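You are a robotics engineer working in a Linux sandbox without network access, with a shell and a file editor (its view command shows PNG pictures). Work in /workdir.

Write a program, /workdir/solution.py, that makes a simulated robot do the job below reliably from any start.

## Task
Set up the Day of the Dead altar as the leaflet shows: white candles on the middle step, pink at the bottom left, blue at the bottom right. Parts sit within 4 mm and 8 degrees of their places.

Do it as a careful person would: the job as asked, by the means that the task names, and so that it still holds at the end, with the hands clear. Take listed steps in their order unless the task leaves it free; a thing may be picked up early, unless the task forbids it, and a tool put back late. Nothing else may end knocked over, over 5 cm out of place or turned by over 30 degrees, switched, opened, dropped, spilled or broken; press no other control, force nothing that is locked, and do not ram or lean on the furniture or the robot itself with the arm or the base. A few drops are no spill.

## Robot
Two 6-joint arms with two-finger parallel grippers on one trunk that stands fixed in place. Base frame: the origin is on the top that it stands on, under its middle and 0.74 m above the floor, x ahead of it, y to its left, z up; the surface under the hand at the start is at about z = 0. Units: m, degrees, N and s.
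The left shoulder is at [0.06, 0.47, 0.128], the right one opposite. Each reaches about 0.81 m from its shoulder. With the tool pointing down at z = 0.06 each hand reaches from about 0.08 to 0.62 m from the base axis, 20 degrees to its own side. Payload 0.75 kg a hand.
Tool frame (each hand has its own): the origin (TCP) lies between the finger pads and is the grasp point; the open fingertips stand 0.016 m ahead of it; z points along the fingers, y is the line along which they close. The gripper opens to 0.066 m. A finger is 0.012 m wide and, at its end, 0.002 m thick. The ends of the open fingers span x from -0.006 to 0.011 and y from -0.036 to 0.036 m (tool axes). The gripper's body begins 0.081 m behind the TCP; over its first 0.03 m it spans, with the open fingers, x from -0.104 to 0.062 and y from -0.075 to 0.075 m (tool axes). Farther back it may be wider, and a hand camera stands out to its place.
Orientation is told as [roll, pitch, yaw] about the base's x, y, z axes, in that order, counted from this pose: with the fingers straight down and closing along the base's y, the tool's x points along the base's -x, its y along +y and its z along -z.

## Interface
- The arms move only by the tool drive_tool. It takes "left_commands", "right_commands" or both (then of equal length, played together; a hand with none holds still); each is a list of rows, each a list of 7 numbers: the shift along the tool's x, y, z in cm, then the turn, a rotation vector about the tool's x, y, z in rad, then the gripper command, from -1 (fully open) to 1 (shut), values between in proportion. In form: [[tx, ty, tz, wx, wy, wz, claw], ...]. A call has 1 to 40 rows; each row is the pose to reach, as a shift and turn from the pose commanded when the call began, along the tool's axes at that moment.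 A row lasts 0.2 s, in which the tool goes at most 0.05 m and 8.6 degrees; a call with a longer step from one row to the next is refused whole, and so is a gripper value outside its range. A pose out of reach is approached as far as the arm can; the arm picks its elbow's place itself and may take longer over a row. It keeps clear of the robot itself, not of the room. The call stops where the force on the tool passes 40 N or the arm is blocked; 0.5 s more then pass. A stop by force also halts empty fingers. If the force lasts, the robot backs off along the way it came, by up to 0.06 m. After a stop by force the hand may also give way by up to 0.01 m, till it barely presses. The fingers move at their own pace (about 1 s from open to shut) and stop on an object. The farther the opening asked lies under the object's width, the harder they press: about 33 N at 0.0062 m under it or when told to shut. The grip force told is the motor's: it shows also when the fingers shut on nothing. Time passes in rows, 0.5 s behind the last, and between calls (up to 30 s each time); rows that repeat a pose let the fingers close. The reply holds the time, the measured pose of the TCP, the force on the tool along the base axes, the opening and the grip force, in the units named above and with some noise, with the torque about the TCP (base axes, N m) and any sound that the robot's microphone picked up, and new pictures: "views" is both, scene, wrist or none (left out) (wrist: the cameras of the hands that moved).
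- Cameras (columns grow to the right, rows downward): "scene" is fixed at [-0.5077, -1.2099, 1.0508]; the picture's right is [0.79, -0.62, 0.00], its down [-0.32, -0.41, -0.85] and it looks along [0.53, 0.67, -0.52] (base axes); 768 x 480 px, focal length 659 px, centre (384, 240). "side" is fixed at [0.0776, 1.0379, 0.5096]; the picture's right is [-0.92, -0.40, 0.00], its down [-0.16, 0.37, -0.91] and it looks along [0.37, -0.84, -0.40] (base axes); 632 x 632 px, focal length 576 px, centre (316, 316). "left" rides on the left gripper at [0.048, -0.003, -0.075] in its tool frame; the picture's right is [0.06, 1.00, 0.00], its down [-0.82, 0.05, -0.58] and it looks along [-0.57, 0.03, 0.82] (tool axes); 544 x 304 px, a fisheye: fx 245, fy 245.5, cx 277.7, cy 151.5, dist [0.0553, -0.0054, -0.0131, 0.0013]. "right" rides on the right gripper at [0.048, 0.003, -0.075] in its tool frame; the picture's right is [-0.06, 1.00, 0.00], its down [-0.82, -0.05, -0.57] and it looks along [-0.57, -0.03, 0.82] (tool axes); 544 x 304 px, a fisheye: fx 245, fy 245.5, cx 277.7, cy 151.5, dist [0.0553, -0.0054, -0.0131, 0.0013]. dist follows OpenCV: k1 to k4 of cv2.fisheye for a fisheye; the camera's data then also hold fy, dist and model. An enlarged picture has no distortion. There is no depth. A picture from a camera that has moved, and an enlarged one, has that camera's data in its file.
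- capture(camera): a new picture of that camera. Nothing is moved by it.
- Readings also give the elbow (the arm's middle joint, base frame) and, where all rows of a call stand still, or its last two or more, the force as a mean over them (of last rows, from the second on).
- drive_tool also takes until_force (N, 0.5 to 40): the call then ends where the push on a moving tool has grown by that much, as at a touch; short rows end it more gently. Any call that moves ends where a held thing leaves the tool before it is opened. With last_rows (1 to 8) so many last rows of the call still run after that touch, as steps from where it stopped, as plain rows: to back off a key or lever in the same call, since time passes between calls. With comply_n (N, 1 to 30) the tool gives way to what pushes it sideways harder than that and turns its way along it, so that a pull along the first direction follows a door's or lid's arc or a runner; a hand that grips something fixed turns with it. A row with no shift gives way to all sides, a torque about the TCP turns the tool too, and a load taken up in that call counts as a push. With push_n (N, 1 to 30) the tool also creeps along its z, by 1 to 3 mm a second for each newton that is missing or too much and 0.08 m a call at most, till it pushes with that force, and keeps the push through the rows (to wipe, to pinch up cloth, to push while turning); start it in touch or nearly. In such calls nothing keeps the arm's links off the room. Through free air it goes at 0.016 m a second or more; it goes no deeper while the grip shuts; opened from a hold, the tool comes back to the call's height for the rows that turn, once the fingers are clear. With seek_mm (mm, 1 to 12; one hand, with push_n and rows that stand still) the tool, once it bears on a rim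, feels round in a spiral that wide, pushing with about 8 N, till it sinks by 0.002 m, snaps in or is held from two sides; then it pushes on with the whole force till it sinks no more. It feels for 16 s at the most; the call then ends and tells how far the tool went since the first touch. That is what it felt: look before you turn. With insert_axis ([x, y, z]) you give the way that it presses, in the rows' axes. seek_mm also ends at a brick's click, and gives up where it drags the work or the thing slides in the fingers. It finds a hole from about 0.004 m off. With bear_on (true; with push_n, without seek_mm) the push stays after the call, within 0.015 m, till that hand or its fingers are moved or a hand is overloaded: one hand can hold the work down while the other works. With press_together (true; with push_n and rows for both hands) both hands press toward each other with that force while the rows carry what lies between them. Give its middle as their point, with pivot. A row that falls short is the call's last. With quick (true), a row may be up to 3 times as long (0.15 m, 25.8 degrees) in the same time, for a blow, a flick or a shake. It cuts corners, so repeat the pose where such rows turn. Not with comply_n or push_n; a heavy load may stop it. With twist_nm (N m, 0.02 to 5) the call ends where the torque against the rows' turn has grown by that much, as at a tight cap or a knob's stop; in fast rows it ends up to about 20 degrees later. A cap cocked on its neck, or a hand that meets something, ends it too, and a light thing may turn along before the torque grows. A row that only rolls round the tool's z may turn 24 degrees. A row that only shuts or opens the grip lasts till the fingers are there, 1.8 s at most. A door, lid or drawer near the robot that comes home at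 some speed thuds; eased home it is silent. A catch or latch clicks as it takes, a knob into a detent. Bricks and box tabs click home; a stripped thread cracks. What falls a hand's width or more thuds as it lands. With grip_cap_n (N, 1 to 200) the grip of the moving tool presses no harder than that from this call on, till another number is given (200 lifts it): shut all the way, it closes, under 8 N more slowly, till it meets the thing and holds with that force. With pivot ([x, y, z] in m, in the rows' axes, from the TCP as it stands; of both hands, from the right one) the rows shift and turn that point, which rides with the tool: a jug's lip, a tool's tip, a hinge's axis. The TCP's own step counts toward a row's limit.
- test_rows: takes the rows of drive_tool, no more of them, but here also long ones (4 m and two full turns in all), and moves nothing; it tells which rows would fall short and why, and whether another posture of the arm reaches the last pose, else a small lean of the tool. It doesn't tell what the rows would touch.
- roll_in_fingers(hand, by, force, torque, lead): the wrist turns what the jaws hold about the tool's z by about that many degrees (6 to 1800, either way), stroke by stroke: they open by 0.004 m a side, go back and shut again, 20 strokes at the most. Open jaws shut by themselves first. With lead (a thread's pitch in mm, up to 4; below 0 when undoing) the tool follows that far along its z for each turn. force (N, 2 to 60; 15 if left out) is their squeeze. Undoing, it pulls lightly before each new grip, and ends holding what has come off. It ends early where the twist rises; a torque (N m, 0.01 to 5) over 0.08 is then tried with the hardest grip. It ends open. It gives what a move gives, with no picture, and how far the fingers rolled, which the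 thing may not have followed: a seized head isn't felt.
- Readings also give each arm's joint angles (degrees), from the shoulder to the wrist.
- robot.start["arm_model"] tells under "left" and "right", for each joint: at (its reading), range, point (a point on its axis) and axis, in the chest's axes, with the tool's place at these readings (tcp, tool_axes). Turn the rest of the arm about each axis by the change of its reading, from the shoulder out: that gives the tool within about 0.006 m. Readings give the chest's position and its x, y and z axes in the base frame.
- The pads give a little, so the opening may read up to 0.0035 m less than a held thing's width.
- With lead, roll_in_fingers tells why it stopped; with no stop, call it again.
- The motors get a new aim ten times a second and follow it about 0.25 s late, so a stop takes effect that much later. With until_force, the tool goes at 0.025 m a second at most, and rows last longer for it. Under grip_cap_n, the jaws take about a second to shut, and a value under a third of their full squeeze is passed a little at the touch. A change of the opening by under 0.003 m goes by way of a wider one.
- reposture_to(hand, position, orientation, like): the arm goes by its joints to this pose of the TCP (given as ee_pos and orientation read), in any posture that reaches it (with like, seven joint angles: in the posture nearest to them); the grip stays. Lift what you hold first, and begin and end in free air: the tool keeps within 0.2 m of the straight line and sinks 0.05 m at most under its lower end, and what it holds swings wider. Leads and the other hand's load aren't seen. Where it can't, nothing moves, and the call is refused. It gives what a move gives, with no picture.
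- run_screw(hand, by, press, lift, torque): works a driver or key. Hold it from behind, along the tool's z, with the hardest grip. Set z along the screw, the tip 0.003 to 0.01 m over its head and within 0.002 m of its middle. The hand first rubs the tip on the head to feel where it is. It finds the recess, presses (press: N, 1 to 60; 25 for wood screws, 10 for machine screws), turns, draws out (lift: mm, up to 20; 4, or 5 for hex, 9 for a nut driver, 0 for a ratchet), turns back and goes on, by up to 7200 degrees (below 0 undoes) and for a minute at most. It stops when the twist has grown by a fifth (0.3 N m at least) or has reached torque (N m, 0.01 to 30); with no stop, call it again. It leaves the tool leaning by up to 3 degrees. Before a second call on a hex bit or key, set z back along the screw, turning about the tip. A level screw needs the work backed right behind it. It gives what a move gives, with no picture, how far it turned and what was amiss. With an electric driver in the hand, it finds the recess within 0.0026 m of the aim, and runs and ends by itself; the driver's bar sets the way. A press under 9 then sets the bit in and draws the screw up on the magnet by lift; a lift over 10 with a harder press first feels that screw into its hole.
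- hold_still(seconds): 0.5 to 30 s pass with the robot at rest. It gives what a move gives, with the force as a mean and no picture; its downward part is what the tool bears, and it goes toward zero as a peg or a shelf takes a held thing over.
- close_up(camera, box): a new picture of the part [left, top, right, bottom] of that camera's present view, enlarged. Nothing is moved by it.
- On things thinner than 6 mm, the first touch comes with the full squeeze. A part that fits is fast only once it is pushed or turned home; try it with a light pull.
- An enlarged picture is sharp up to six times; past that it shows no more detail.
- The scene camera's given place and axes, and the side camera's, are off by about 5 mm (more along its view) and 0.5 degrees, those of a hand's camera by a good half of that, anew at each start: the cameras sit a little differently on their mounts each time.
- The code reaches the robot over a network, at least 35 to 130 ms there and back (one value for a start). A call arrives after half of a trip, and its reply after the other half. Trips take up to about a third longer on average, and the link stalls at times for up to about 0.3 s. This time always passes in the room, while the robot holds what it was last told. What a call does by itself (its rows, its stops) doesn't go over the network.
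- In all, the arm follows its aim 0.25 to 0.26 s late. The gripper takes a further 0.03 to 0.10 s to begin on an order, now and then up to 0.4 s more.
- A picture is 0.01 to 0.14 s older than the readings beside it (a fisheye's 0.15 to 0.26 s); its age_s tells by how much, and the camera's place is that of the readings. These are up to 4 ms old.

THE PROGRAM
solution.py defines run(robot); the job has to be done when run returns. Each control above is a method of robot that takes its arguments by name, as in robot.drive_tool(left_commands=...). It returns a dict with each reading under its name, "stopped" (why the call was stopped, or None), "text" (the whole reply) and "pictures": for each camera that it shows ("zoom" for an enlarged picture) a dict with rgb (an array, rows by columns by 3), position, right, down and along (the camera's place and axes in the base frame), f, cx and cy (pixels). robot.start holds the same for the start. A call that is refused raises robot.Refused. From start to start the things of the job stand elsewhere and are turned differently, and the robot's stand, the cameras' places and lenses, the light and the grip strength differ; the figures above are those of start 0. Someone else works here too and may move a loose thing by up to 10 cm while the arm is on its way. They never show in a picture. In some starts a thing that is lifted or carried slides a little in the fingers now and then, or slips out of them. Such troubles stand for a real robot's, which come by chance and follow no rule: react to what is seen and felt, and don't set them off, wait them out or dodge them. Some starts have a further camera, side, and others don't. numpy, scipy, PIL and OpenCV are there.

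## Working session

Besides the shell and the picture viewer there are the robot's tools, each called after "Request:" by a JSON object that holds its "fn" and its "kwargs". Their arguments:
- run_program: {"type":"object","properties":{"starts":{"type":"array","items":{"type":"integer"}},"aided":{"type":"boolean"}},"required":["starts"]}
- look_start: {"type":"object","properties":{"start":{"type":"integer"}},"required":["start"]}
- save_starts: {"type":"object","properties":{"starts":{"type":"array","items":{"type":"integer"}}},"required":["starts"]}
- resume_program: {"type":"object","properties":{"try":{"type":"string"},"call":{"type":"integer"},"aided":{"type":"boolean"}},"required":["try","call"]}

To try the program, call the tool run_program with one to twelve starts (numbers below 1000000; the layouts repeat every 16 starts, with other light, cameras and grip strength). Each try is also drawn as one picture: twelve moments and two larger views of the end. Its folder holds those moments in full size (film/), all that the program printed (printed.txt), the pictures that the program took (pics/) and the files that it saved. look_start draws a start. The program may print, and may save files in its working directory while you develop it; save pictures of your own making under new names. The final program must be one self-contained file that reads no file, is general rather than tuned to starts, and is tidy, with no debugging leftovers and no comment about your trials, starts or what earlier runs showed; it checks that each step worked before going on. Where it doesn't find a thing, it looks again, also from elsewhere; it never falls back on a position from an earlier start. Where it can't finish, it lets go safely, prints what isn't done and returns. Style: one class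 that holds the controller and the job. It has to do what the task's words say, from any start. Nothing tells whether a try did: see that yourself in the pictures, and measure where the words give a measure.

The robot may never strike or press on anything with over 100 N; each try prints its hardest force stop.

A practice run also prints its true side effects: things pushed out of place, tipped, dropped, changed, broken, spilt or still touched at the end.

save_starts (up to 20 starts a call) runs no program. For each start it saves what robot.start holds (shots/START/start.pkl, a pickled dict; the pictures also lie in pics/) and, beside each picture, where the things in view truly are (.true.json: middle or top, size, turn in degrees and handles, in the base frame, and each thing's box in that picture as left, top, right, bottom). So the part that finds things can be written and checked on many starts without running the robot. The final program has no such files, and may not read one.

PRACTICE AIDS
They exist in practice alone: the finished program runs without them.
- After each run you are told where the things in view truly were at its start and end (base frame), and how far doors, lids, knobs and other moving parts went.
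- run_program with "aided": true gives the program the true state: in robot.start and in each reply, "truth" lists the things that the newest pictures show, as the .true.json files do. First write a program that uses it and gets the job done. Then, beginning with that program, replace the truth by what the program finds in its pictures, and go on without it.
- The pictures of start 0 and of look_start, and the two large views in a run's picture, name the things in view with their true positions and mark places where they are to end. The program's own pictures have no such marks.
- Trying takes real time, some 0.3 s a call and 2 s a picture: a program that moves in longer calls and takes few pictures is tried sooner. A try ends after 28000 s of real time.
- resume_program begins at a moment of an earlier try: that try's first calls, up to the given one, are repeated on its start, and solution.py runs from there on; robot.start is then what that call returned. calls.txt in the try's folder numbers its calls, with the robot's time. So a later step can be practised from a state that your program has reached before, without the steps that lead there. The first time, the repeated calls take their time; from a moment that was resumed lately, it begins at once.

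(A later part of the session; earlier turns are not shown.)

Request:
{"fn": "run_program", "kwargs": {"starts": [32,34,35,36,37,38,41,42,44,45,46,47], "aided": true}}

```text
start 32: the program ran to its end; ended at 1123 s after 392 calls; force stops 0; side effects: none; picture: runs/016_start32/film.png
truly, at the start (base frame, m): wooden cross middle [0.46, -0.274, 0.084], turned -62.0 degrees; clay candlestick middle [0.356, 0.316, 0.022], turned 100.0 degrees; altar candle middle [0.359, -0.242, 0.052], turned -62.0 degrees; clay candlestick middle [0.117, 0.228, 0.022], turned 128.0 degrees; altar candle middle [0.405, -0.331, 0.052], turned -62.0 degrees; clay candlestick middle [0.297, 0.457, 0.022], turned -173.0 degrees; altar candle middle [0.429, -0.375, 0.052], turned -62.0 degrees; clay candlestick middle [0.198, 0.293, 0.022], turned 178.0 degrees; altar candle middle [0.382, -0.286, 0.052], turned -62.0 degrees; bud vase middle [0.293, 0.538, 0.029], turned 17.0 degrees; paper marigold middle [0.536, -0.383, 0.013], turned 163.0 degrees; bud vase middle [0.406, 0.502, 0.029], turned -172.0 degrees; paper marigold middle [0.666, -0.046, 0.014], turned 90.0 degrees; cane arch middle [0.507, 0.428, 0.117], turned -91.0 degrees; vine ring middle [0.6, 0.126, 0.008], turned 144.0 degrees; gourd bowl middle [0.212, -0.315, 0.021], turned 22.0 degrees
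truly, at the end (base frame, m): wooden cross middle [0.46, 0.07, 0.136], turned 90.0 degrees; clay candlestick middle [0.356, 0.316, 0.022], turned 100.0 degrees; altar candle middle [0.359, -0.242, 0.052], turned -62.0 degrees; clay candlestick middle [0.117, 0.228, 0.022], turned 128.0 degrees; altar candle middle [0.405, -0.331, 0.052], turned -62.0 degrees; clay candlestick middle [0.297, 0.457, 0.022], turned -173.0 degrees; altar candle middle [0.429, -0.375, 0.052], turned -62.0 degrees; clay candlestick middle [0.198, 0.293, 0.022], turned 178.0 degrees; altar candle middle [0.382, -0.286, 0.052], turned -62.0 degrees; bud vase middle [0.453, 0.139, 0.12], turned 105.0 degrees; paper marigold middle [0.453, 0.14, 0.157], turned 175.0 degrees; bud vase middle [0.453, 0.001, 0.12], turned -98.0 degrees; paper marigold middle [0.567, 0.035, 0.014], turned -47.0 degrees; cane arch middle [0.49, 0.07, 0.169], turned -90.0 degrees; vine ring middle [0.6, 0.126, 0.008], turned 144.0 degrees; gourd bowl middle [0.212, -0.315, 0.021], turned 22.0 degrees
r than a row can; nothing moved
Setback: row 1 steps farther than a row can; nothing moved
Setback: row 1 steps farther than a row can; nothing moved
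Setback: row 1 steps farther than a row can; nothing moved
Setback: row 1 steps farther than a row can; nothing moved
Setback: row 1 steps farther than a row can; nothing moved
Setback: row 1 steps farther than a row can; nothing moved
Setback: row 1 steps farther than a row can; nothing moved
Setback: row 1 steps farther than a row can; nothing moved
Setback: row 1 steps farther than a row can; nothing moved
Setback: row 1 steps farther than a row can; nothing moved
Setback: row 1 steps farther than a row can; nothing moved
Setback: row 1 steps farther than a row can; nothing moved
Setback: row 1 steps farther than a row can; nothing moved
Setback: row 1 steps farther than a row can; nothing moved
Setback: row 1 steps farther than a row can; nothing moved
Setback: row 1 steps farther than a row can; nothing moved
Setback: row 1 steps farther than a row can; nothing moved
Setback: row 1 steps farther than a row can; nothing moved
Setback: row 1 steps farther than a row can; nothing moved
Setback: row 1 steps farther than a row can; nothing moved
Setback: row 1 steps farther than a row can; nothing moved
Setback: row 1 steps farther than a row can; nothing moved
Setback: row 1 steps farther than a row can; nothing moved
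Setback: row 1 steps farther than a row can; nothing moved
Setback: row 1 steps farther than a row can; nothing moved
Setback: row 1 steps farther than a row can; nothing moved
Setback: row 1 steps farther than a row can; nothing moved
Setback: row 1 steps farther than a row can; nothing moved
Setback: row 1 steps farther than a row can; nothing moved
Setback: row 1 steps farther than a row can; nothing moved
Setback: row 1 steps farther than a row can; nothing moved
Setback: row 1 steps farther than a row can; nothing moved
Setback: row 1 steps farther than a row can; nothing moved
Setback: row 1 steps farther than a row can; nothing moved
Setback: row 1 steps farther than a row can; nothing moved
Setback: row 1 steps farther than a row can; nothing moved
Setback: row 1 steps farther than a row can; nothing moved
Setback: row 1 steps farther than a row can; nothing moved
Setback: row 1 steps farther than a row can; nothing moved
Not done: marigold, ring, bowl, candlestick, candlestick, candlestick, candlestick, white candle, white candle, pink candle, blue candle, plate, tamal
real 858 cpu 60

start 34: the program ran to its end; ended at 1278 s after 513 calls; force stops 0; side effects: none; picture: runs/016_start34/film.png
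truly, at the start (base frame, m): wooden cross middle [0.436, -0.225, 0.084], turned -96.0 degrees; clay candlestick middle [0.214, 0.283, 0.022], turned 3.0 degrees; altar candle middle [0.369, -0.142, 0.052], turned -96.0 degrees; clay candlestick middle [0.238, 0.353, 0.022], turned -23.0 degrees; altar candle middle [0.359, -0.242, 0.052], turned -96.0 degrees; clay candlestick middle [0.313, 0.321, 0.022], turned 145.0 degrees; altar candle middle [0.353, -0.292, 0.052], turned -96.0 degrees; clay candlestick middle [0.354, 0.577, 0.022], turned -152.0 degrees; altar candle middle [0.364, -0.192, 0.052], turned -96.0 degrees; bud vase middle [0.218, 0.536, 0.029], turned -39.0 degrees; paper marigold middle [0.681, -0.277, 0.014], turned 29.0 degrees; bud vase middle [0.349, 0.447, 0.029], turned -23.0 degrees; paper marigold middle [0.604, -0.12, 0.013], turned -16.0 degrees; cane arch middle [0.517, 0.442, 0.117], turned -92.0 degrees; vine ring middle [0.603, -0.001, 0.008], turned 13.0 degrees; gourd bowl middle [0.402, -0.479, 0.021], turned -24.0 degrees
truly, at the end (base frame, m): wooden cross middle [0.46, 0.07, 0.136], turned 90.0 degrees; clay candlestick middle [0.28, 0.205, 0.049], turned -1.0 degrees; altar candle middle [0.374, 0.166, 0.127], turned -111.0 degrees; clay candlestick middle [0.279, -0.066, 0.049], turned 178.0 degrees; altar candle middle [0.374, -0.024, 0.127], turned -107.0 degrees; clay candlestick middle [0.374, -0.024, 0.081], turned -156.0 degrees; altar candle middle [0.28, 0.205, 0.095], turned -152.0 degrees; clay candlestick middle [0.374, 0.166, 0.081], turned 132.0 degrees; altar candle middle [0.279, -0.066, 0.095], turned -80.0 degrees; bud vase middle [0.453, 0.138, 0.12], turned 115.0 degrees; paper marigold middle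 [0.454, 0.139, 0.157], turned 89.0 degrees; bud vase middle [0.452, 0.0, 0.12], turned 166.0 degrees; paper marigold middle [0.452, 0.0, 0.157], turned 83.0 degrees; cane arch middle [0.49, 0.07, 0.169], turned -90.0 degrees; vine ring middle [0.375, 0.072, 0.067], turned 72.0 degrees; gourd bowl middle [0.375, 0.071, 0.088], turned 93.0 degrees
Setback: things have been moved
Setback: the left arm stopped: the vase slipped out
Setback: the right arm stopped: it did not follow
The altar is set up.
real 1114 cpu 74

start 35: the program ran to its end; ended at 1424 s after 550 calls; force stops 0; side effects: none; picture: runs/016_start35/film.png
truly, at the start (base frame, m): wooden cross middle [0.449, -0.184, 0.084], turned -87.0 degrees; clay candlestick middle [0.112, 0.04, 0.022], turned -152.0 degrees; altar candle middle [0.371, -0.112, 0.052], turned -87.0 degrees; clay candlestick middle [0.311, 0.436, 0.022], turned 54.0 degrees; altar candle middle [0.376, -0.212, 0.052], turned -87.0 degrees; clay candlestick middle [0.049, 0.172, 0.022], turned 107.0 degrees; altar candle middle [0.378, -0.262, 0.052], turned -87.0 degrees; clay candlestick middle [0.139, 0.58, 0.022], turned -44.0 degrees; altar candle middle [0.373, -0.162, 0.052], turned -87.0 degrees; bud vase middle [0.275, 0.33, 0.029], turned 118.0 degrees; paper marigold middle [0.177, -0.279, 0.014], turned -135.0 degrees; bud vase middle [0.489, 0.268, 0.029], turned 168.0 degrees; paper marigold middle [0.303, -0.351, 0.013], turned -115.0 degrees; cane arch middle [0.483, 0.45, 0.117], turned -94.0 degrees; vine ring middle [0.502, 0.17, 0.008], turned 165.0 degrees; gourd bowl middle [0.199, -0.133, 0.021], turned -88.0 degrees
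truly, at the end (base frame, m): wooden cross middle [0.41, 0.12, 0.136], turned 89.0 degrees; clay candlestick middle [0.325, 0.216, 0.081], turned -138.0 degrees; altar candle middle [0.325, 0.215, 0.127], turned -80.0 degrees; clay candlestick middle [0.231, 0.255, 0.049], turned 11.0 degrees; altar candle middle [0.325, 0.026, 0.127], turned -106.0 degrees; clay candlestick middle [0.325, 0.026, 0.081], turned -177.0 degrees; altar candle middle [0.231, 0.255, 0.095], turned -135.0 degrees; clay candlestick middle [0.231, -0.014, 0.049], turned 91.0 degrees; altar candle middle [0.231, -0.014, 0.095], turned -59.0 degrees; bud vase middle [0.403, 0.19, 0.12], turned -121.0 degrees; paper marigold middle [0.402, 0.189, 0.157], turned 134.0 degrees; bud vase middle [0.403, 0.051, 0.12], turned 88.0 degrees; paper marigold middle [0.403, 0.051, 0.157], turned 88.0 degrees; cane arch middle [0.44, 0.12, 0.169], turned -90.0 degrees; vine ring middle [0.326, 0.12, 0.067], turned 177.0 degrees; gourd bowl middle [0.326, 0.12, 0.088], turned -64.0 degrees
Setback: the vase has turned in the fingers
Setback: the marigold has turned in the fingers
The altar is set up.
real 1230 cpu 84

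start 36: the program ran to its end; ended at 1301 s after 493 calls; force stops 0; side effects: none; picture: runs/016_start36/film.png
truly, at the start (base frame, m): wooden cross middle [0.495, -0.205, 0.084], turned -90.0 degrees; clay candlestick middle [0.205, 0.113, 0.022], turned 23.0 degrees; altar candle middle [0.42, -0.129, 0.052], turned -90.0 degrees; clay candlestick middle [0.323, 0.311, 0.022], turned 143.0 degrees; altar candle middle [0.42, -0.23, 0.052], turned -90.0 degrees; clay candlestick middle [0.401, 0.477, 0.022], turned -180.0 degrees; altar candle middle [0.42, -0.28, 0.052], turned -90.0 degrees; clay candlestick middle [0.423, 0.613, 0.022], turned -80.0 degrees; altar candle middle [0.42, -0.18, 0.052], turned -90.0 degrees; bud vase middle [0.292, 0.506, 0.029], turned 89.0 degrees; paper marigold middle [0.446, -0.094, 0.032], turned -150.0 degrees; bud vase middle [0.189, 0.266, 0.029], turned -115.0 degrees; paper marigold middle [0.489, -0.397, 0.014], turned 54.0 degrees; cane arch middle [0.516, 0.443, 0.117], turned -94.0 degrees; vine ring middle [0.326, 0.605, 0.008], turned -36.0 degrees; gourd bowl middle [0.311, -0.339, 0.021], turned -114.0 degrees
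truly, at the end (base frame, m): wooden cross middle [0.46, 0.12, 0.136], turned 90.0 degrees; clay candlestick middle [0.28, 0.256, 0.049], turned 10.0 degrees; altar candle middle [0.376, 0.214, 0.127], turned -109.0 degrees; clay candlestick middle [0.28, -0.015, 0.049], turned 157.0 degrees; altar candle middle [0.374, 0.025, 0.127], turned -107.0 degrees; clay candlestick middle [0.374, 0.025, 0.081], turned 158.0 degrees; altar candle middle [0.28, 0.256, 0.095], turned -136.0 degrees; clay candlestick middle [0.375, 0.214, 0.081], turned -169.0 degrees; altar candle middle [0.28, -0.015, 0.095], turned -73.0 degrees; bud vase middle [0.453, 0.189, 0.12], turned -180.0 degrees; paper marigold middle [0.454, 0.05, 0.157], turned -38.0 degrees; bud vase middle [0.453, 0.05, 0.12], turned -146.0 degrees; paper marigold middle [0.454, 0.189, 0.157], turned 165.0 degrees; cane arch middle [0.487, 0.12, 0.169], turned -90.0 degrees; vine ring middle [0.375, 0.122, 0.067], turned -122.0 degrees; gourd bowl middle [0.375, 0.121, 0.088], turned 3.0 degrees
Setback: the fingers missed the tamal
Setback: the fingers missed the marigold
Setback: things have been moved
Setback: the tamal is out of reach
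Setback: the tamal is out of reach
Setback: the tamal is out of reach
Not done: tamal
real 1099 cpu 78

start 37: the program ran to its end; ended at 1722 s after 697 calls; force stops 0; side effects: none; picture: runs/016_start37/film.png
truly, at the start (base frame, m): wooden cross middle [0.575, -0.126, 0.084], turned -96.0 degrees; clay candlestick middle [0.385, 0.576, 0.022], turned 71.0 degrees; altar candle middle [0.507, -0.044, 0.052], turned -96.0 degrees; clay candlestick middle [0.384, 0.43, 0.022], turned 96.0 degrees; altar candle middle [0.497, -0.144, 0.052], turned -96.0 degrees; clay candlestick middle [0.5, 0.275, 0.022], turned 90.0 degrees; altar candle middle [0.492, -0.193, 0.052], turned -96.0 degrees; clay candlestick middle [0.165, 0.363, 0.022], turned -25.0 degrees; altar candle middle [0.502, -0.094, 0.052], turned -96.0 degrees; bud vase middle [0.399, 0.339, 0.029], turned -29.0 degrees; paper marigold middle [0.189, -0.248, 0.014], turned 142.0 degrees; bud vase middle [0.21, 0.524, 0.029], turned 176.0 degrees; paper marigold middle [0.203, -0.127, 0.014], turned 88.0 degrees; cane arch middle [0.482, 0.473, 0.117], turned -87.0 degrees; vine ring middle [0.134, 0.26, 0.008], turned 178.0 degrees; gourd bowl middle [0.31, -0.367, 0.021], turned 169.0 degrees
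truly, at the end (base frame, m): wooden cross middle [0.41, 0.12, 0.136], turned 89.0 degrees; clay candlestick middle [0.326, 0.215, 0.081], turned -21.0 degrees; altar candle middle [0.324, 0.025, 0.127], turned -120.0 degrees; clay candlestick middle [0.324, 0.025, 0.081], turned 78.0 degrees; altar candle middle [0.326, 0.215, 0.127], turned -30.0 degrees; clay candlestick middle [0.229, -0.015, 0.049], turned -27.0 degrees; altar candle middle [0.231, 0.256, 0.095], turned -137.0 degrees; clay candlestick middle [0.231, 0.256, 0.049], turned -67.0 degrees; altar candle middle [0.229, -0.016, 0.095], turned -174.0 degrees; bud vase middle [0.401, 0.048, 0.122], turned 72.0 degrees; paper marigold middle [0.404, 0.053, 0.158], turned 59.0 degrees; bud vase middle [0.403, 0.19, 0.12], turned -77.0 degrees; paper marigold middle [0.403, 0.19, 0.157], turned 111.0 degrees; cane arch middle [0.44, 0.12, 0.169], turned -90.0 degrees; vine ring middle [0.324, 0.12, 0.067], turned -170.0 degrees; gourd bowl middle [0.324, 0.121, 0.088], turned -85.0 degrees
Setback: things have been moved
Setback: things have been moved
Not done: marigold
real 1372 cpu 98

start 38: the program ran to its end; ended at 1008 s after 357 calls; force stops 0; side effects: none; picture: runs/016_start38/film.png
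truly, at the start (base frame, m): wooden cross middle [0.445, -0.205, 0.084], turned -90.0 degrees; clay candlestick middle [0.272, 0.311, 0.022], turned -108.0 degrees; altar candle middle [0.37, -0.13, 0.052], turned -90.0 degrees; clay candlestick middle [0.061, 0.229, 0.022], turned 111.0 degrees; altar candle middle [0.37, -0.23, 0.052], turned -90.0 degrees; clay candlestick middle [0.493, 0.129, 0.022], turned -88.0 degrees; altar candle middle [0.37, -0.28, 0.052], turned -90.0 degrees; clay candlestick middle [0.268, 0.415, 0.022], turned -34.0 degrees; altar candle middle [0.37, -0.18, 0.052], turned -90.0 degrees; bud vase middle [0.276, 0.489, 0.029], turned -106.0 degrees; paper marigold middle [0.577, 0.039, 0.013], turned 144.0 degrees; bud vase middle [0.349, 0.352, 0.029], turned -18.0 degrees; paper marigold middle [0.632, -0.229, 0.014], turned 61.0 degrees; cane arch middle [0.45, 0.466, 0.117], turned -91.0 degrees; vine ring middle [0.511, 0.206, 0.008], turned -88.0 degrees; gourd bowl middle [0.197, -0.238, 0.021], turned 176.0 degrees
truly, at the end (base frame, m): wooden cross middle [0.41, 0.12, 0.136], turned -91.0 degrees; clay candlestick middle [0.272, 0.311, 0.022], turned -108.0 degrees; altar candle middle [0.37, -0.13, 0.052], turned -90.0 degrees; clay candlestick middle [0.061, 0.229, 0.022], turned 111.0 degrees; altar candle middle [0.37, -0.23, 0.052], turned -90.0 degrees; clay candlestick middle [0.102, -0.101, 0.022], turned -74.0 degrees; altar candle middle [0.37, -0.28, 0.052], turned -90.0 degrees; clay candlestick middle [0.268, 0.415, 0.022], turned -34.0 degrees; altar candle middle [0.37, -0.18, 0.052], turned -90.0 degrees; bud vase middle [0.402, 0.189, 0.12], turned -4.0 degrees; paper marigold middle [0.4, 0.19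, 0.157], turned 105.0 degrees; bud vase middle [0.405, 0.311, 0.023], turned 32.0 degrees; paper marigold middle [0.637, -0.218, 0.014], turned 57.0 degrees; cane arch middle [0.44, 0.12, 0.169], turned -90.0 degrees; vine ring middle [0.082, 0.103, 0.008], turned -103.0 degrees; gourd bowl middle [0.197, -0.238, 0.021], turned 176.0 degrees
k: the vase is out of reach
Setback: the vase is out of reach
Setback: things have been moved
Setback: the ring has turned in the fingers
Setback: the ring has turned in the fingers
Setback: no place to put the ring down
Setback: no place to put the ring down
Setback: no place to put the ring down
Setback: no place to put the ring down
Setback: no place to put the ring down
Setback: no place to put the ring down
Setback: no place to put the ring down
Setback: no place to put the ring down
Setback: no place to put the ring down
Setback: no place to put the ring down
Setback: no place to put the ring down
Setback: no place to put the ring down
Setback: no place to put the ring down
Setback: no place to put the ring down
Setback: no place to put the ring down
Setback: no place to put the ring down
Setback: no place to put the ring down
Setback: no place to put the ring down
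Setback: no place to put the ring down
Setback: no place to put the ring down
Setback: no place to put the ring down
Setback: no place to put the ring down
Setback: no place to put the ring down
Setback: no place to put the ring down
Setback: no place to put the ring down
Setback: no place to put the ring down
Setback: no place to put the ring down
Setback: no place to put the ring down
Setback: no place to put the ring down
Setback: no place to put the ring down
Setback: no place to put the ring down
Setback: no place to put the ring down
Setback: no place to put the ring down
Setback: no place to put the ring down
Setback: no place to put the ring down
Setback: no place to put the ring down
Setback: no place to put the ring down
Setback: no place to put the ring down
Setback: no place to put the ring down
Setback: no place to put the ring down
Setback: no place to put the ring down
Setback: no place to put the ring down
Setback: no place to put the ring down
Setback: no place to put the ring down
Setback: no place to put the ring down
Setback: no place to put the ring down
Setback: no place to put the ring down
Setback: no place to put the ring down
Setback: no place to put the ring down
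Setback: no place to put the ring down
Setback: no place to put the ring down
Setback: no place to put the ring down
Setback: no place to put the ring down
Setback: no place to put the ring down
Setback: no place to put the ring down
Not done: vase, marigold, ring, bowl, candlestick, candlestick, candlestick, candlestick, white candle, white candle, pink candle, blue candle, plate, tamal
real 921 cpu 82

start 41: the program ran to its end; ended at 1313 s after 537 calls; force stops 0; side effects: none; picture: runs/016_start41/film.png
truly, at the start (base frame, m): wooden cross middle [0.487, -0.3, 0.084], turned -92.0 degrees; clay candlestick middle [0.286, 0.525, 0.022], turned 34.0 degrees; altar candle middle [0.415, -0.222, 0.052], turned -92.0 degrees; clay candlestick middle [0.292, 0.303, 0.022], turned 14.0 degrees; altar candle middle [0.411, -0.322, 0.052], turned -92.0 degrees; clay candlestick middle [0.249, 0.443, 0.022], turned -162.0 degrees; altar candle middle [0.409, -0.371, 0.052], turned -92.0 degrees; clay candlestick middle [0.115, 0.223, 0.022], turned 26.0 degrees; altar candle middle [0.413, -0.272, 0.052], turned -92.0 degrees; bud vase middle [0.426, 0.422, 0.029], turned 85.0 degrees; paper marigold middle [0.529, -0.113, 0.013], turned -179.0 degrees; bud vase middle [0.381, 0.539, 0.029], turned -93.0 degrees; paper marigold middle [0.577, -0.174, 0.013], turned 160.0 degrees; cane arch middle [0.528, 0.453, 0.117], turned -90.0 degrees; vine ring middle [0.428, 0.319, 0.008], turned -98.0 degrees; gourd bowl middle [0.217, -0.34, 0.021], turned 87.0 degrees
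truly, at the end (base frame, m): wooden cross middle [0.46, 0.07, 0.136], turned 90.0 degrees; clay candlestick middle [0.375, -0.025, 0.081], turned 163.0 degrees; altar candle middle [0.377, 0.165, 0.127], turned 16.0 degrees; clay candlestick middle [0.376, 0.164, 0.081], turned -14.0 degrees; altar candle middle [0.375, -0.025, 0.127], turned -108.0 degrees; clay candlestick middle [0.278, -0.065, 0.049], turned 35.0 degrees; altar candle middle [0.279, 0.205, 0.095], turned -128.0 degrees; clay candlestick middle [0.279, 0.205, 0.049], turned 56.0 degrees; altar candle middle [0.279, -0.065, 0.095], turned -65.0 degrees; bud vase middle [0.452, 0.001, 0.12], turned -156.0 degrees; paper marigold middle [0.453, 0.001, 0.157], turned 101.0 degrees; bud vase middle [0.453, 0.141, 0.12], turned 3.0 degrees; paper marigold middle [0.455, 0.141, 0.157], turned 141.0 degrees; cane arch middle [0.49, 0.07, 0.169], turned -90.0 degrees; vine ring middle [0.375, 0.07, 0.067], turned 157.0 degrees; gourd bowl middle [0.376, 0.07, 0.088], turned 172.0 degrees
Setback: the left arm stopped: it did not follow
The altar is set up.
real 1159 cpu 84

start 42: the program ran to its end; ended at 1095 s after 462 calls; force stops 0; side effects: none; picture: runs/016_start42/film.png
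truly, at the start (base frame, m): wooden cross middle [0.454, -0.372, 0.084], turned -91.0 degrees; clay candlestick middle [0.381, 0.254, 0.022], turned 94.0 degrees; altar candle middle [0.381, -0.295, 0.052], turned -91.0 degrees; clay candlestick middle [0.276, 0.228, 0.022], turned 68.0 degrees; altar candle middle [0.379, -0.395, 0.052], turned -91.0 degrees; clay candlestick middle [0.146, 0.203, 0.022], turned 118.0 degrees; altar candle middle [0.378, -0.445, 0.052], turned -91.0 degrees; clay candlestick middle [0.358, 0.432, 0.022], turned -59.0 degrees; altar candle middle [0.38, -0.345, 0.052], turned -91.0 degrees; bud vase middle [0.147, 0.339, 0.029], turned -162.0 degrees; paper marigold middle [0.656, -0.486, 0.013], turned -61.0 degrees; bud vase middle [0.208, 0.095, 0.029], turned -168.0 degrees; paper marigold middle [0.431, -0.262, 0.032], turned 146.0 degrees; cane arch middle [0.531, 0.338, 0.117], turned -92.0 degrees; vine ring middle [0.591, -0.053, 0.008], turned 90.0 degrees; gourd bowl middle [0.241, -0.462, 0.021], turned -68.0 degrees
truly, at the end (base frame, m): wooden cross middle [0.46, -0.03, 0.136], turned -90.0 degrees; clay candlestick middle [0.376, 0.065, 0.081], turned 48.0 degrees; altar candle middle [0.377, 0.065, 0.127], turned -10.0 degrees; clay candlestick middle [0.28, 0.105, 0.049], turned 56.0 degrees; altar candle middle [0.377, -0.125, 0.127], turned -105.0 degrees; clay candlestick middle [0.377, -0.125, 0.081], turned 58.0 degrees; altar candle middle [0.28, 0.106, 0.095], turned -59.0 degrees; clay candlestick middle [0.28, -0.165, 0.049], turned -61.0 degrees; altar candle middle [0.28, -0.165, 0.095], turned -62.0 degrees; bud vase middle [0.453, 0.039, 0.12], turned 15.0 degrees; paper marigold middle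 [0.453, 0.04, 0.157], turned 57.0 degrees; bud vase middle [0.452, -0.099, 0.12], turned -151.0 degrees; paper marigold middle [0.452, -0.099, 0.157], turned -72.0 degrees; cane arch middle [0.49, -0.03, 0.169], turned -90.0 degrees; vine ring middle [0.373, -0.03, 0.067], turned -92.0 degrees; gourd bowl middle [0.373, -0.03, 0.088], turned 88.0 degrees
Setback: the left arm stopped: the tamal slipped out
The altar is set up.
real 968 cpu 64

start 44: the program ran to its end; ended at 1094 s after 427 calls; force stops 0; side effects: none; picture: runs/016_start44/film.png
truly, at the start (base frame, m): wooden cross middle [0.465, -0.287, 0.084], turned -92.0 degrees; clay candlestick middle [0.307, 0.251, 0.022], turned 31.0 degrees; altar candle middle [0.392, -0.209, 0.052], turned -92.0 degrees; clay candlestick middle [0.102, 0.18, 0.022], turned -102.0 degrees; altar candle middle [0.389, -0.309, 0.052], turned -92.0 degrees; clay candlestick middle [0.204, 0.054, 0.022], turned 174.0 degrees; altar candle middle [0.388, -0.359, 0.052], turned -92.0 degrees; clay candlestick middle [0.224, 0.326, 0.022], turned -29.0 degrees; altar candle middle [0.391, -0.259, 0.052], turned -92.0 degrees; bud vase middle [0.252, 0.405, 0.029], turned 98.0 degrees; paper marigold middle [0.586, -0.321, 0.014], turned -147.0 degrees; bud vase middle [0.435, 0.255, 0.029], turned 165.0 degrees; paper marigold middle [0.611, -0.192, 0.014], turned 107.0 degrees; cane arch middle [0.51, 0.367, 0.117], turned -92.0 degrees; vine ring middle [0.604, -0.037, 0.008], turned 145.0 degrees; gourd bowl middle [0.412, -0.525, 0.021], turned 124.0 degrees
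truly, at the end (base frame, m): wooden cross middle [0.46, 0.02, 0.136], turned 89.0 degrees; clay candlestick middle [0.28, 0.154, 0.049], turned 16.0 degrees; altar candle middle [0.374, 0.114, 0.127], turned 2.0 degrees; clay candlestick middle [0.376, -0.074, 0.081], turned -120.0 degrees; altar candle middle [0.376, -0.074, 0.127], turned -115.0 degrees; clay candlestick middle [0.374, 0.114, 0.081], turned 139.0 degrees; altar candle middle [0.28, 0.154, 0.095], turned -129.0 degrees; clay candlestick middle [0.279, -0.114, 0.049], turned -168.0 degrees; altar candle middle [0.28, -0.114, 0.095], turned -71.0 degrees; bud vase middle [0.451, 0.09, 0.12], turned -127.0 degrees; paper marigold middle [0.451, 0.091, 0.157], turned 122.0 degrees; bud vase middle [0.453, -0.05, 0.12], turned -131.0 degrees; paper marigold middle [0.453, -0.05, 0.157], turned 129.0 degrees; cane arch middle [0.49, 0.02, 0.169], turned -90.0 degrees; vine ring middle [0.374, 0.018, 0.067], turned 59.0 degrees; gourd bowl middle [0.374, 0.018, 0.088], turned -129.0 degrees
Setback: things have been moved
The altar is set up.
real 965 cpu 69

start 45: the program ran to its end; ended at 1054 s after 538 calls; force stops 0; side effects: none; picture: runs/016_start45/film.png
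truly, at the start (base frame, m): wooden cross middle [0.408, -0.155, 0.084], turned -78.0 degrees; clay candlestick middle [0.209, 0.077, 0.022], turned 18.0 degrees; altar candle middle [0.319, -0.098, 0.052], turned -78.0 degrees; clay candlestick middle [0.194, 0.334, 0.022], turned 38.0 degrees; altar candle middle [0.34, -0.196, 0.052], turned -78.0 degrees; clay candlestick middle [0.566, 0.143, 0.022], turned 45.0 degrees; altar candle middle [0.351, -0.245, 0.052], turned -78.0 degrees; clay candlestick middle [0.399, 0.355, 0.022], turned 152.0 degrees; altar candle middle [0.329, -0.147, 0.052], turned -78.0 degrees; bud vase middle [0.182, 0.559, 0.029], turned 18.0 degrees; paper marigold middle [0.513, -0.167, 0.014], turned -4.0 degrees; bud vase middle [0.334, 0.479, 0.029], turned -40.0 degrees; paper marigold middle [0.618, -0.063, 0.014], turned -112.0 degrees; cane arch middle [0.526, 0.47, 0.117], turned -90.0 degrees; vine ring middle [0.232, 0.424, 0.008], turned 86.0 degrees; gourd bowl middle [0.119, -0.038, 0.021], turned -85.0 degrees
truly, at the end (base frame, m): wooden cross middle [0.408, -0.155, 0.084], turned -78.0 degrees; clay candlestick middle [0.209, 0.077, 0.022], turned 18.0 degrees; altar candle middle [0.319, -0.098, 0.052], turned -78.0 degrees; clay candlestick middle [0.194, 0.334, 0.022], turned 38.0 degrees; altar candle middle [0.34, -0.196, 0.052], turned -78.0 degrees; clay candlestick middle [0.566, 0.143, 0.022], turned 45.0 degrees; altar candle middle [0.351, -0.245, 0.052], turned -78.0 degrees; clay candlestick middle [0.399, 0.355, 0.022], turned 152.0 degrees; altar candle middle [0.329, -0.147, 0.052], turned -78.0 degrees; bud vase middle [0.182, 0.559, 0.029], turned 18.0 degrees; paper marigold middle [0.513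, -0.167, 0.014], turned -4.0 degrees; bud vase middle [0.334, 0.479, 0.029], turned -40.0 degrees; paper marigold middle [0.618, -0.063, 0.014], turned -112.0 degrees; cane arch middle [0.526, 0.47, 0.117], turned -90.0 degrees; vine ring middle [0.232, 0.424, 0.008], turned 86.0 degrees; gourd bowl middle [0.119, -0.038, 0.021], turned -85.0 degrees
k: the left arm stopped: it did not follow
Setback: the left arm stopped: it did not follow
Setback: the left arm stopped: it did not follow
Setback: the left arm stopped: it did not follow
Setback: the left arm stopped: it did not follow
Setback: the left arm stopped: it did not follow
Setback: the left arm stopped: it did not follow
Setback: the left arm stopped: it did not follow
Setback: the left arm stopped: it did not follow
Setback: the left arm stopped: it did not follow
Setback: the left arm stopped: it did not follow
Setback: the left arm stopped: it did not follow
Setback: the left arm stopped: it did not follow
Setback: the left arm stopped: it did not follow
Setback: the left arm stopped: it did not follow
Setback: the left arm stopped: it did not follow
Setback: the left arm stopped: it did not follow
Setback: the left arm stopped: it did not follow
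Setback: the left arm stopped: it did not follow
Setback: the left arm stopped: it did not follow
Setback: the left arm stopped: it did not follow
Setback: the left arm stopped: it did not follow
Setback: the left arm stopped: it did not follow
Setback: the left arm stopped: it did not follow
Setback: the left arm stopped: it did not follow
Setback: the left arm stopped: it did not follow
Setback: the left arm stopped: it did not follow
Setback: the left arm stopped: it did not follow
Setback: the left arm stopped: it did not follow
Setback: the left arm stopped: it did not follow
Setback: the left arm stopped: it did not follow
Setback: the left arm stopped: it did not follow
Setback: the left arm stopped: it did not follow
Setback: the left arm stopped: it did not follow
Setback: the left arm stopped: it did not follow
Setback: the left arm stopped: it did not follow
Setback: the left arm stopped: it did not follow
Setback: the left arm stopped: it did not follow
Setback: the left arm stopped: it did not follow
Setback: the left arm stopped: it did not follow
Setback: the left arm stopped: it did not follow
Setback: the left arm stopped: it did not follow
Setback: the left arm stopped: it did not follow
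Setback: the left arm stopped: it did not follow
Setback: the left arm stopped: it did not follow
Setback: the left arm stopped: it did not follow
Setback: the left arm stopped: it did not follow
Not done: arch, cross, vase, vase, marigold, marigold, ring, bowl, candlestick, candlestick, candlestick, candlestick, white candle, white candle, pink candle, blue candle, plate, tamal
real 835 cpu 156

start 46: the program ran to its end; ended at 1070 s after 435 calls; force stops 0; side effects: none; picture: runs/016_start46/film.png
truly, at the start (base frame, m): wooden cross middle [0.439, -0.284, 0.084], turned -81.0 degrees; clay candlestick middle [0.311, 0.514, 0.022], turned 106.0 degrees; altar candle middle [0.354, -0.221, 0.052], turned -81.0 degrees; clay candlestick middle [0.073, 0.265, 0.022], turned -140.0 degrees; altar candle middle [0.369, -0.32, 0.052], turned -81.0 degrees; clay candlestick middle [0.257, 0.314, 0.022], turned 115.0 degrees; altar candle middle [0.377, -0.369, 0.052], turned -81.0 degrees; clay candlestick middle [0.134, 0.17, 0.022], turned 86.0 degrees; altar candle middle [0.362, -0.271, 0.052], turned -81.0 degrees; bud vase middle [0.238, 0.409, 0.029], turned 51.0 degrees; paper marigold middle [0.041, -0.129, 0.014], turned 84.0 degrees; bud vase middle [0.143, 0.236, 0.029], turned -2.0 degrees; paper marigold middle [0.57, -0.142, 0.014], turned 171.0 degrees; cane arch middle [0.471, 0.39, 0.117], turned -88.0 degrees; vine ring middle [0.547, -0.025, 0.008], turned 102.0 degrees; gourd bowl middle [0.243, -0.398, 0.021], turned -107.0 degrees
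truly, at the end (base frame, m): wooden cross middle [0.41, 0.02, 0.136], turned -90.0 degrees; clay candlestick middle [0.325, -0.074, 0.081], turned -44.0 degrees; altar candle middle [0.326, 0.116, 0.127], turned 30.0 degrees; clay candlestick middle [0.229, -0.116, 0.049], turned 101.0 degrees; altar candle middle [0.325, -0.074, 0.127], turned -92.0 degrees; clay candlestick middle [0.23, 0.155, 0.049], turned 101.0 degrees; altar candle middle [0.23, 0.155, 0.095], turned 13.0 degrees; clay candlestick middle [0.326, 0.116, 0.081], turned 85.0 degrees; altar candle middle [0.229, -0.115, 0.095], turned -54.0 degrees; bud vase middle [0.403, 0.089, 0.12], turned -176.0 degrees; paper marigold middle [0.403, 0.088, 0.157], turned 106.0 degrees; bud vase middle [0.402, -0.049, 0.12], turned -61.0 degrees; paper marigold middle [0.402, -0.05, 0.157], turned 171.0 degrees; cane arch middle [0.44, 0.02, 0.169], turned -90.0 degrees; vine ring middle [0.324, 0.02, 0.067], turned 30.0 degrees; gourd bowl middle [0.325, 0.02, 0.088], turned 25.0 degrees
Setback: things have been moved
The altar is set up.
real 957 cpu 69

start 47: the program ran to its end; ended at 1044 s after 439 calls; force stops 0; side effects: none; picture: runs/016_start47/film.png
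truly, at the start (base frame, m): wooden cross middle [0.526, -0.232, 0.084], turned -87.0 degrees; clay candlestick middle [0.409, 0.416, 0.022], turned 25.0 degrees; altar candle middle [0.447, -0.161, 0.052], turned -87.0 degrees; clay candlestick middle [0.438, 0.569, 0.022], turned 87.0 degrees; altar candle middle [0.453, -0.261, 0.052], turned -87.0 degrees; clay candlestick middle [0.611, 0.077, 0.022], turned 91.0 degrees; altar candle middle [0.456, -0.311, 0.052], turned -87.0 degrees; clay candlestick middle [0.32, 0.337, 0.022], turned -67.0 degrees; altar candle middle [0.45, -0.211, 0.052], turned -87.0 degrees; bud vase middle [0.45, 0.497, 0.029], turned 16.0 degrees; paper marigold middle [0.314, -0.142, 0.013], turned 115.0 degrees; bud vase middle [0.175, 0.343, 0.029], turned -67.0 degrees; paper marigold middle [0.114, -0.091, 0.014], turned 70.0 degrees; cane arch middle [0.515, 0.405, 0.117], turned -90.0 degrees; vine ring middle [0.411, 0.302, 0.008], turned -69.0 degrees; gourd bowl middle [0.227, -0.357, 0.021], turned 9.0 degrees
truly, at the end (base frame, m): wooden cross middle [0.46, 0.07, 0.136], turned 90.0 degrees; clay candlestick middle [0.281, 0.205, 0.049], turned -6.0 degrees; altar candle middle [0.376, 0.165, 0.127], turned -11.0 degrees; clay candlestick middle [0.376, 0.165, 0.081], turned 3.0 degrees; altar candle middle [0.376, -0.025, 0.127], turned -109.0 degrees; clay candlestick middle [0.375, -0.025, 0.081], turned 0.0 degrees; altar candle middle [0.281, 0.205, 0.095], turned 30.0 degrees; clay candlestick middle [0.28, -0.065, 0.049], turned -97.0 degrees; altar candle middle [0.28, -0.065, 0.095], turned -59.0 degrees; bud vase middle [0.453, -0.001, 0.12], turned 103.0 degrees; paper marigold middle [0.452, 0.0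, 0.157], turned 99.0 degrees; bud vase middle [0.452, 0.14, 0.12], turned -175.0 degrees; paper marigold middle [0.452, 0.14, 0.157], turned 106.0 degrees; cane arch middle [0.49, 0.07, 0.169], turned -90.0 degrees; vine ring middle [0.376, 0.07, 0.067], turned 96.0 degrees; gourd bowl middle [0.376, 0.07, 0.088], turned 147.0 degrees
The altar is set up.
real 943 cpu 67
```

```bash
cd /workdir/dev; cat > sm.sh <<'E'
cd /workdir/runs; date; for d in $1_start*; do echo "== $d"; grep -h "TROUBLE\|UNDONE\|!!\|CRASH\|SEARCH\|gone \[(" $d/notes.txt | sed 's/RuntimeError//; s/TROUBLE //' | cut -c1-130 | uniq -f2 -c | sed 's/^ *1 //'; done
E
sh sm.sh 016
```

```text
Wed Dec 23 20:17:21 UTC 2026
== 016_start32
180 464 Refused('row 11 steps farther than a row can; nothing moved') Traceback (most recent call last):
     62 189 490 Refused('row 1 steps farther than a row can; nothing moved') Traceback (most recent call last):
382 1097 UNDONE ['marigold', 'ring', 'bowl', 'candlestick', 'candlestick', 'candlestick', 'candlestick', 'white candle', 'white ca
      3 384 1102 Refused('row 1 steps farther than a row can; nothing moved') Traceback (most recent call last):
== 016_start34
172 414   gone [('vase', array([217.39, 536.83,  29.73]))]
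172 414 ('things have been moved') 
206 514 ('the left arm stopped: the vase slipped out') 
503 1240 ('the right arm stopped: it did not follow') 
513 1278 UNDONE []
== 016_start35
159 434 ('the vase has turned in the fingers') 
      2 168 466 SEARCH {'cross': 1}
262 725 ('the marigold has turned in the fingers') 
550 1424 UNDONE []
== 016_start36
65 176 ('the fingers missed the tamal') 
216 565 ('the fingers missed the marigold') 
229 611 ('things have been moved') 
      3 458 1166 ('the tamal is out of reach') 
493 1301 UNDONE ['tamal']
== 016_start37
      2 243 643 ('things have been moved') 
697 1722 UNDONE ['marigold']
== 016_start38
151 383 ('the cross has turned in the fingers') 
163 424 ('no place to put the cross down') 
220 569 ('the left arm stopped: the vase slipped out') 
      3 230 606 ('the vase is out of reach') 
292 787 ('things have been moved') 
      2 330 902 ('the ring has turned in the fingers') 
     52 345 958 ('no place to put the ring down') 
353 992 UNDONE ['vase', 'marigold', 'ring', 'bowl', 'candlestick', 'candlestick', 'candlestick', 'candlestick', 'white candle', 'w
      3 353 992 ('no place to put the ring down') 
== 016_start41
270 689 ('the left arm stopped: it did not follow') 
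537 1313 UNDONE []
== 016_start42
421 974 ('the left arm stopped: the tamal slipped out') 
462 1095 UNDONE []
== 016_start44
176 475 ('things have been moved') 
427 1094 UNDONE []
== 016_start45
     92 84 244 ('the left arm stopped: it did not follow') 
534 1050 UNDONE ['arch', 'cross', 'vase', 'vase', 'marigold', 'marigold', 'ring', 'bowl', 'candlestick', 'candlestick', 'candlesti
== 016_start46
181 452 ('things have been moved') 
435 1070 UNDONE []
== 016_start47
439 1044 UNDONE []
```

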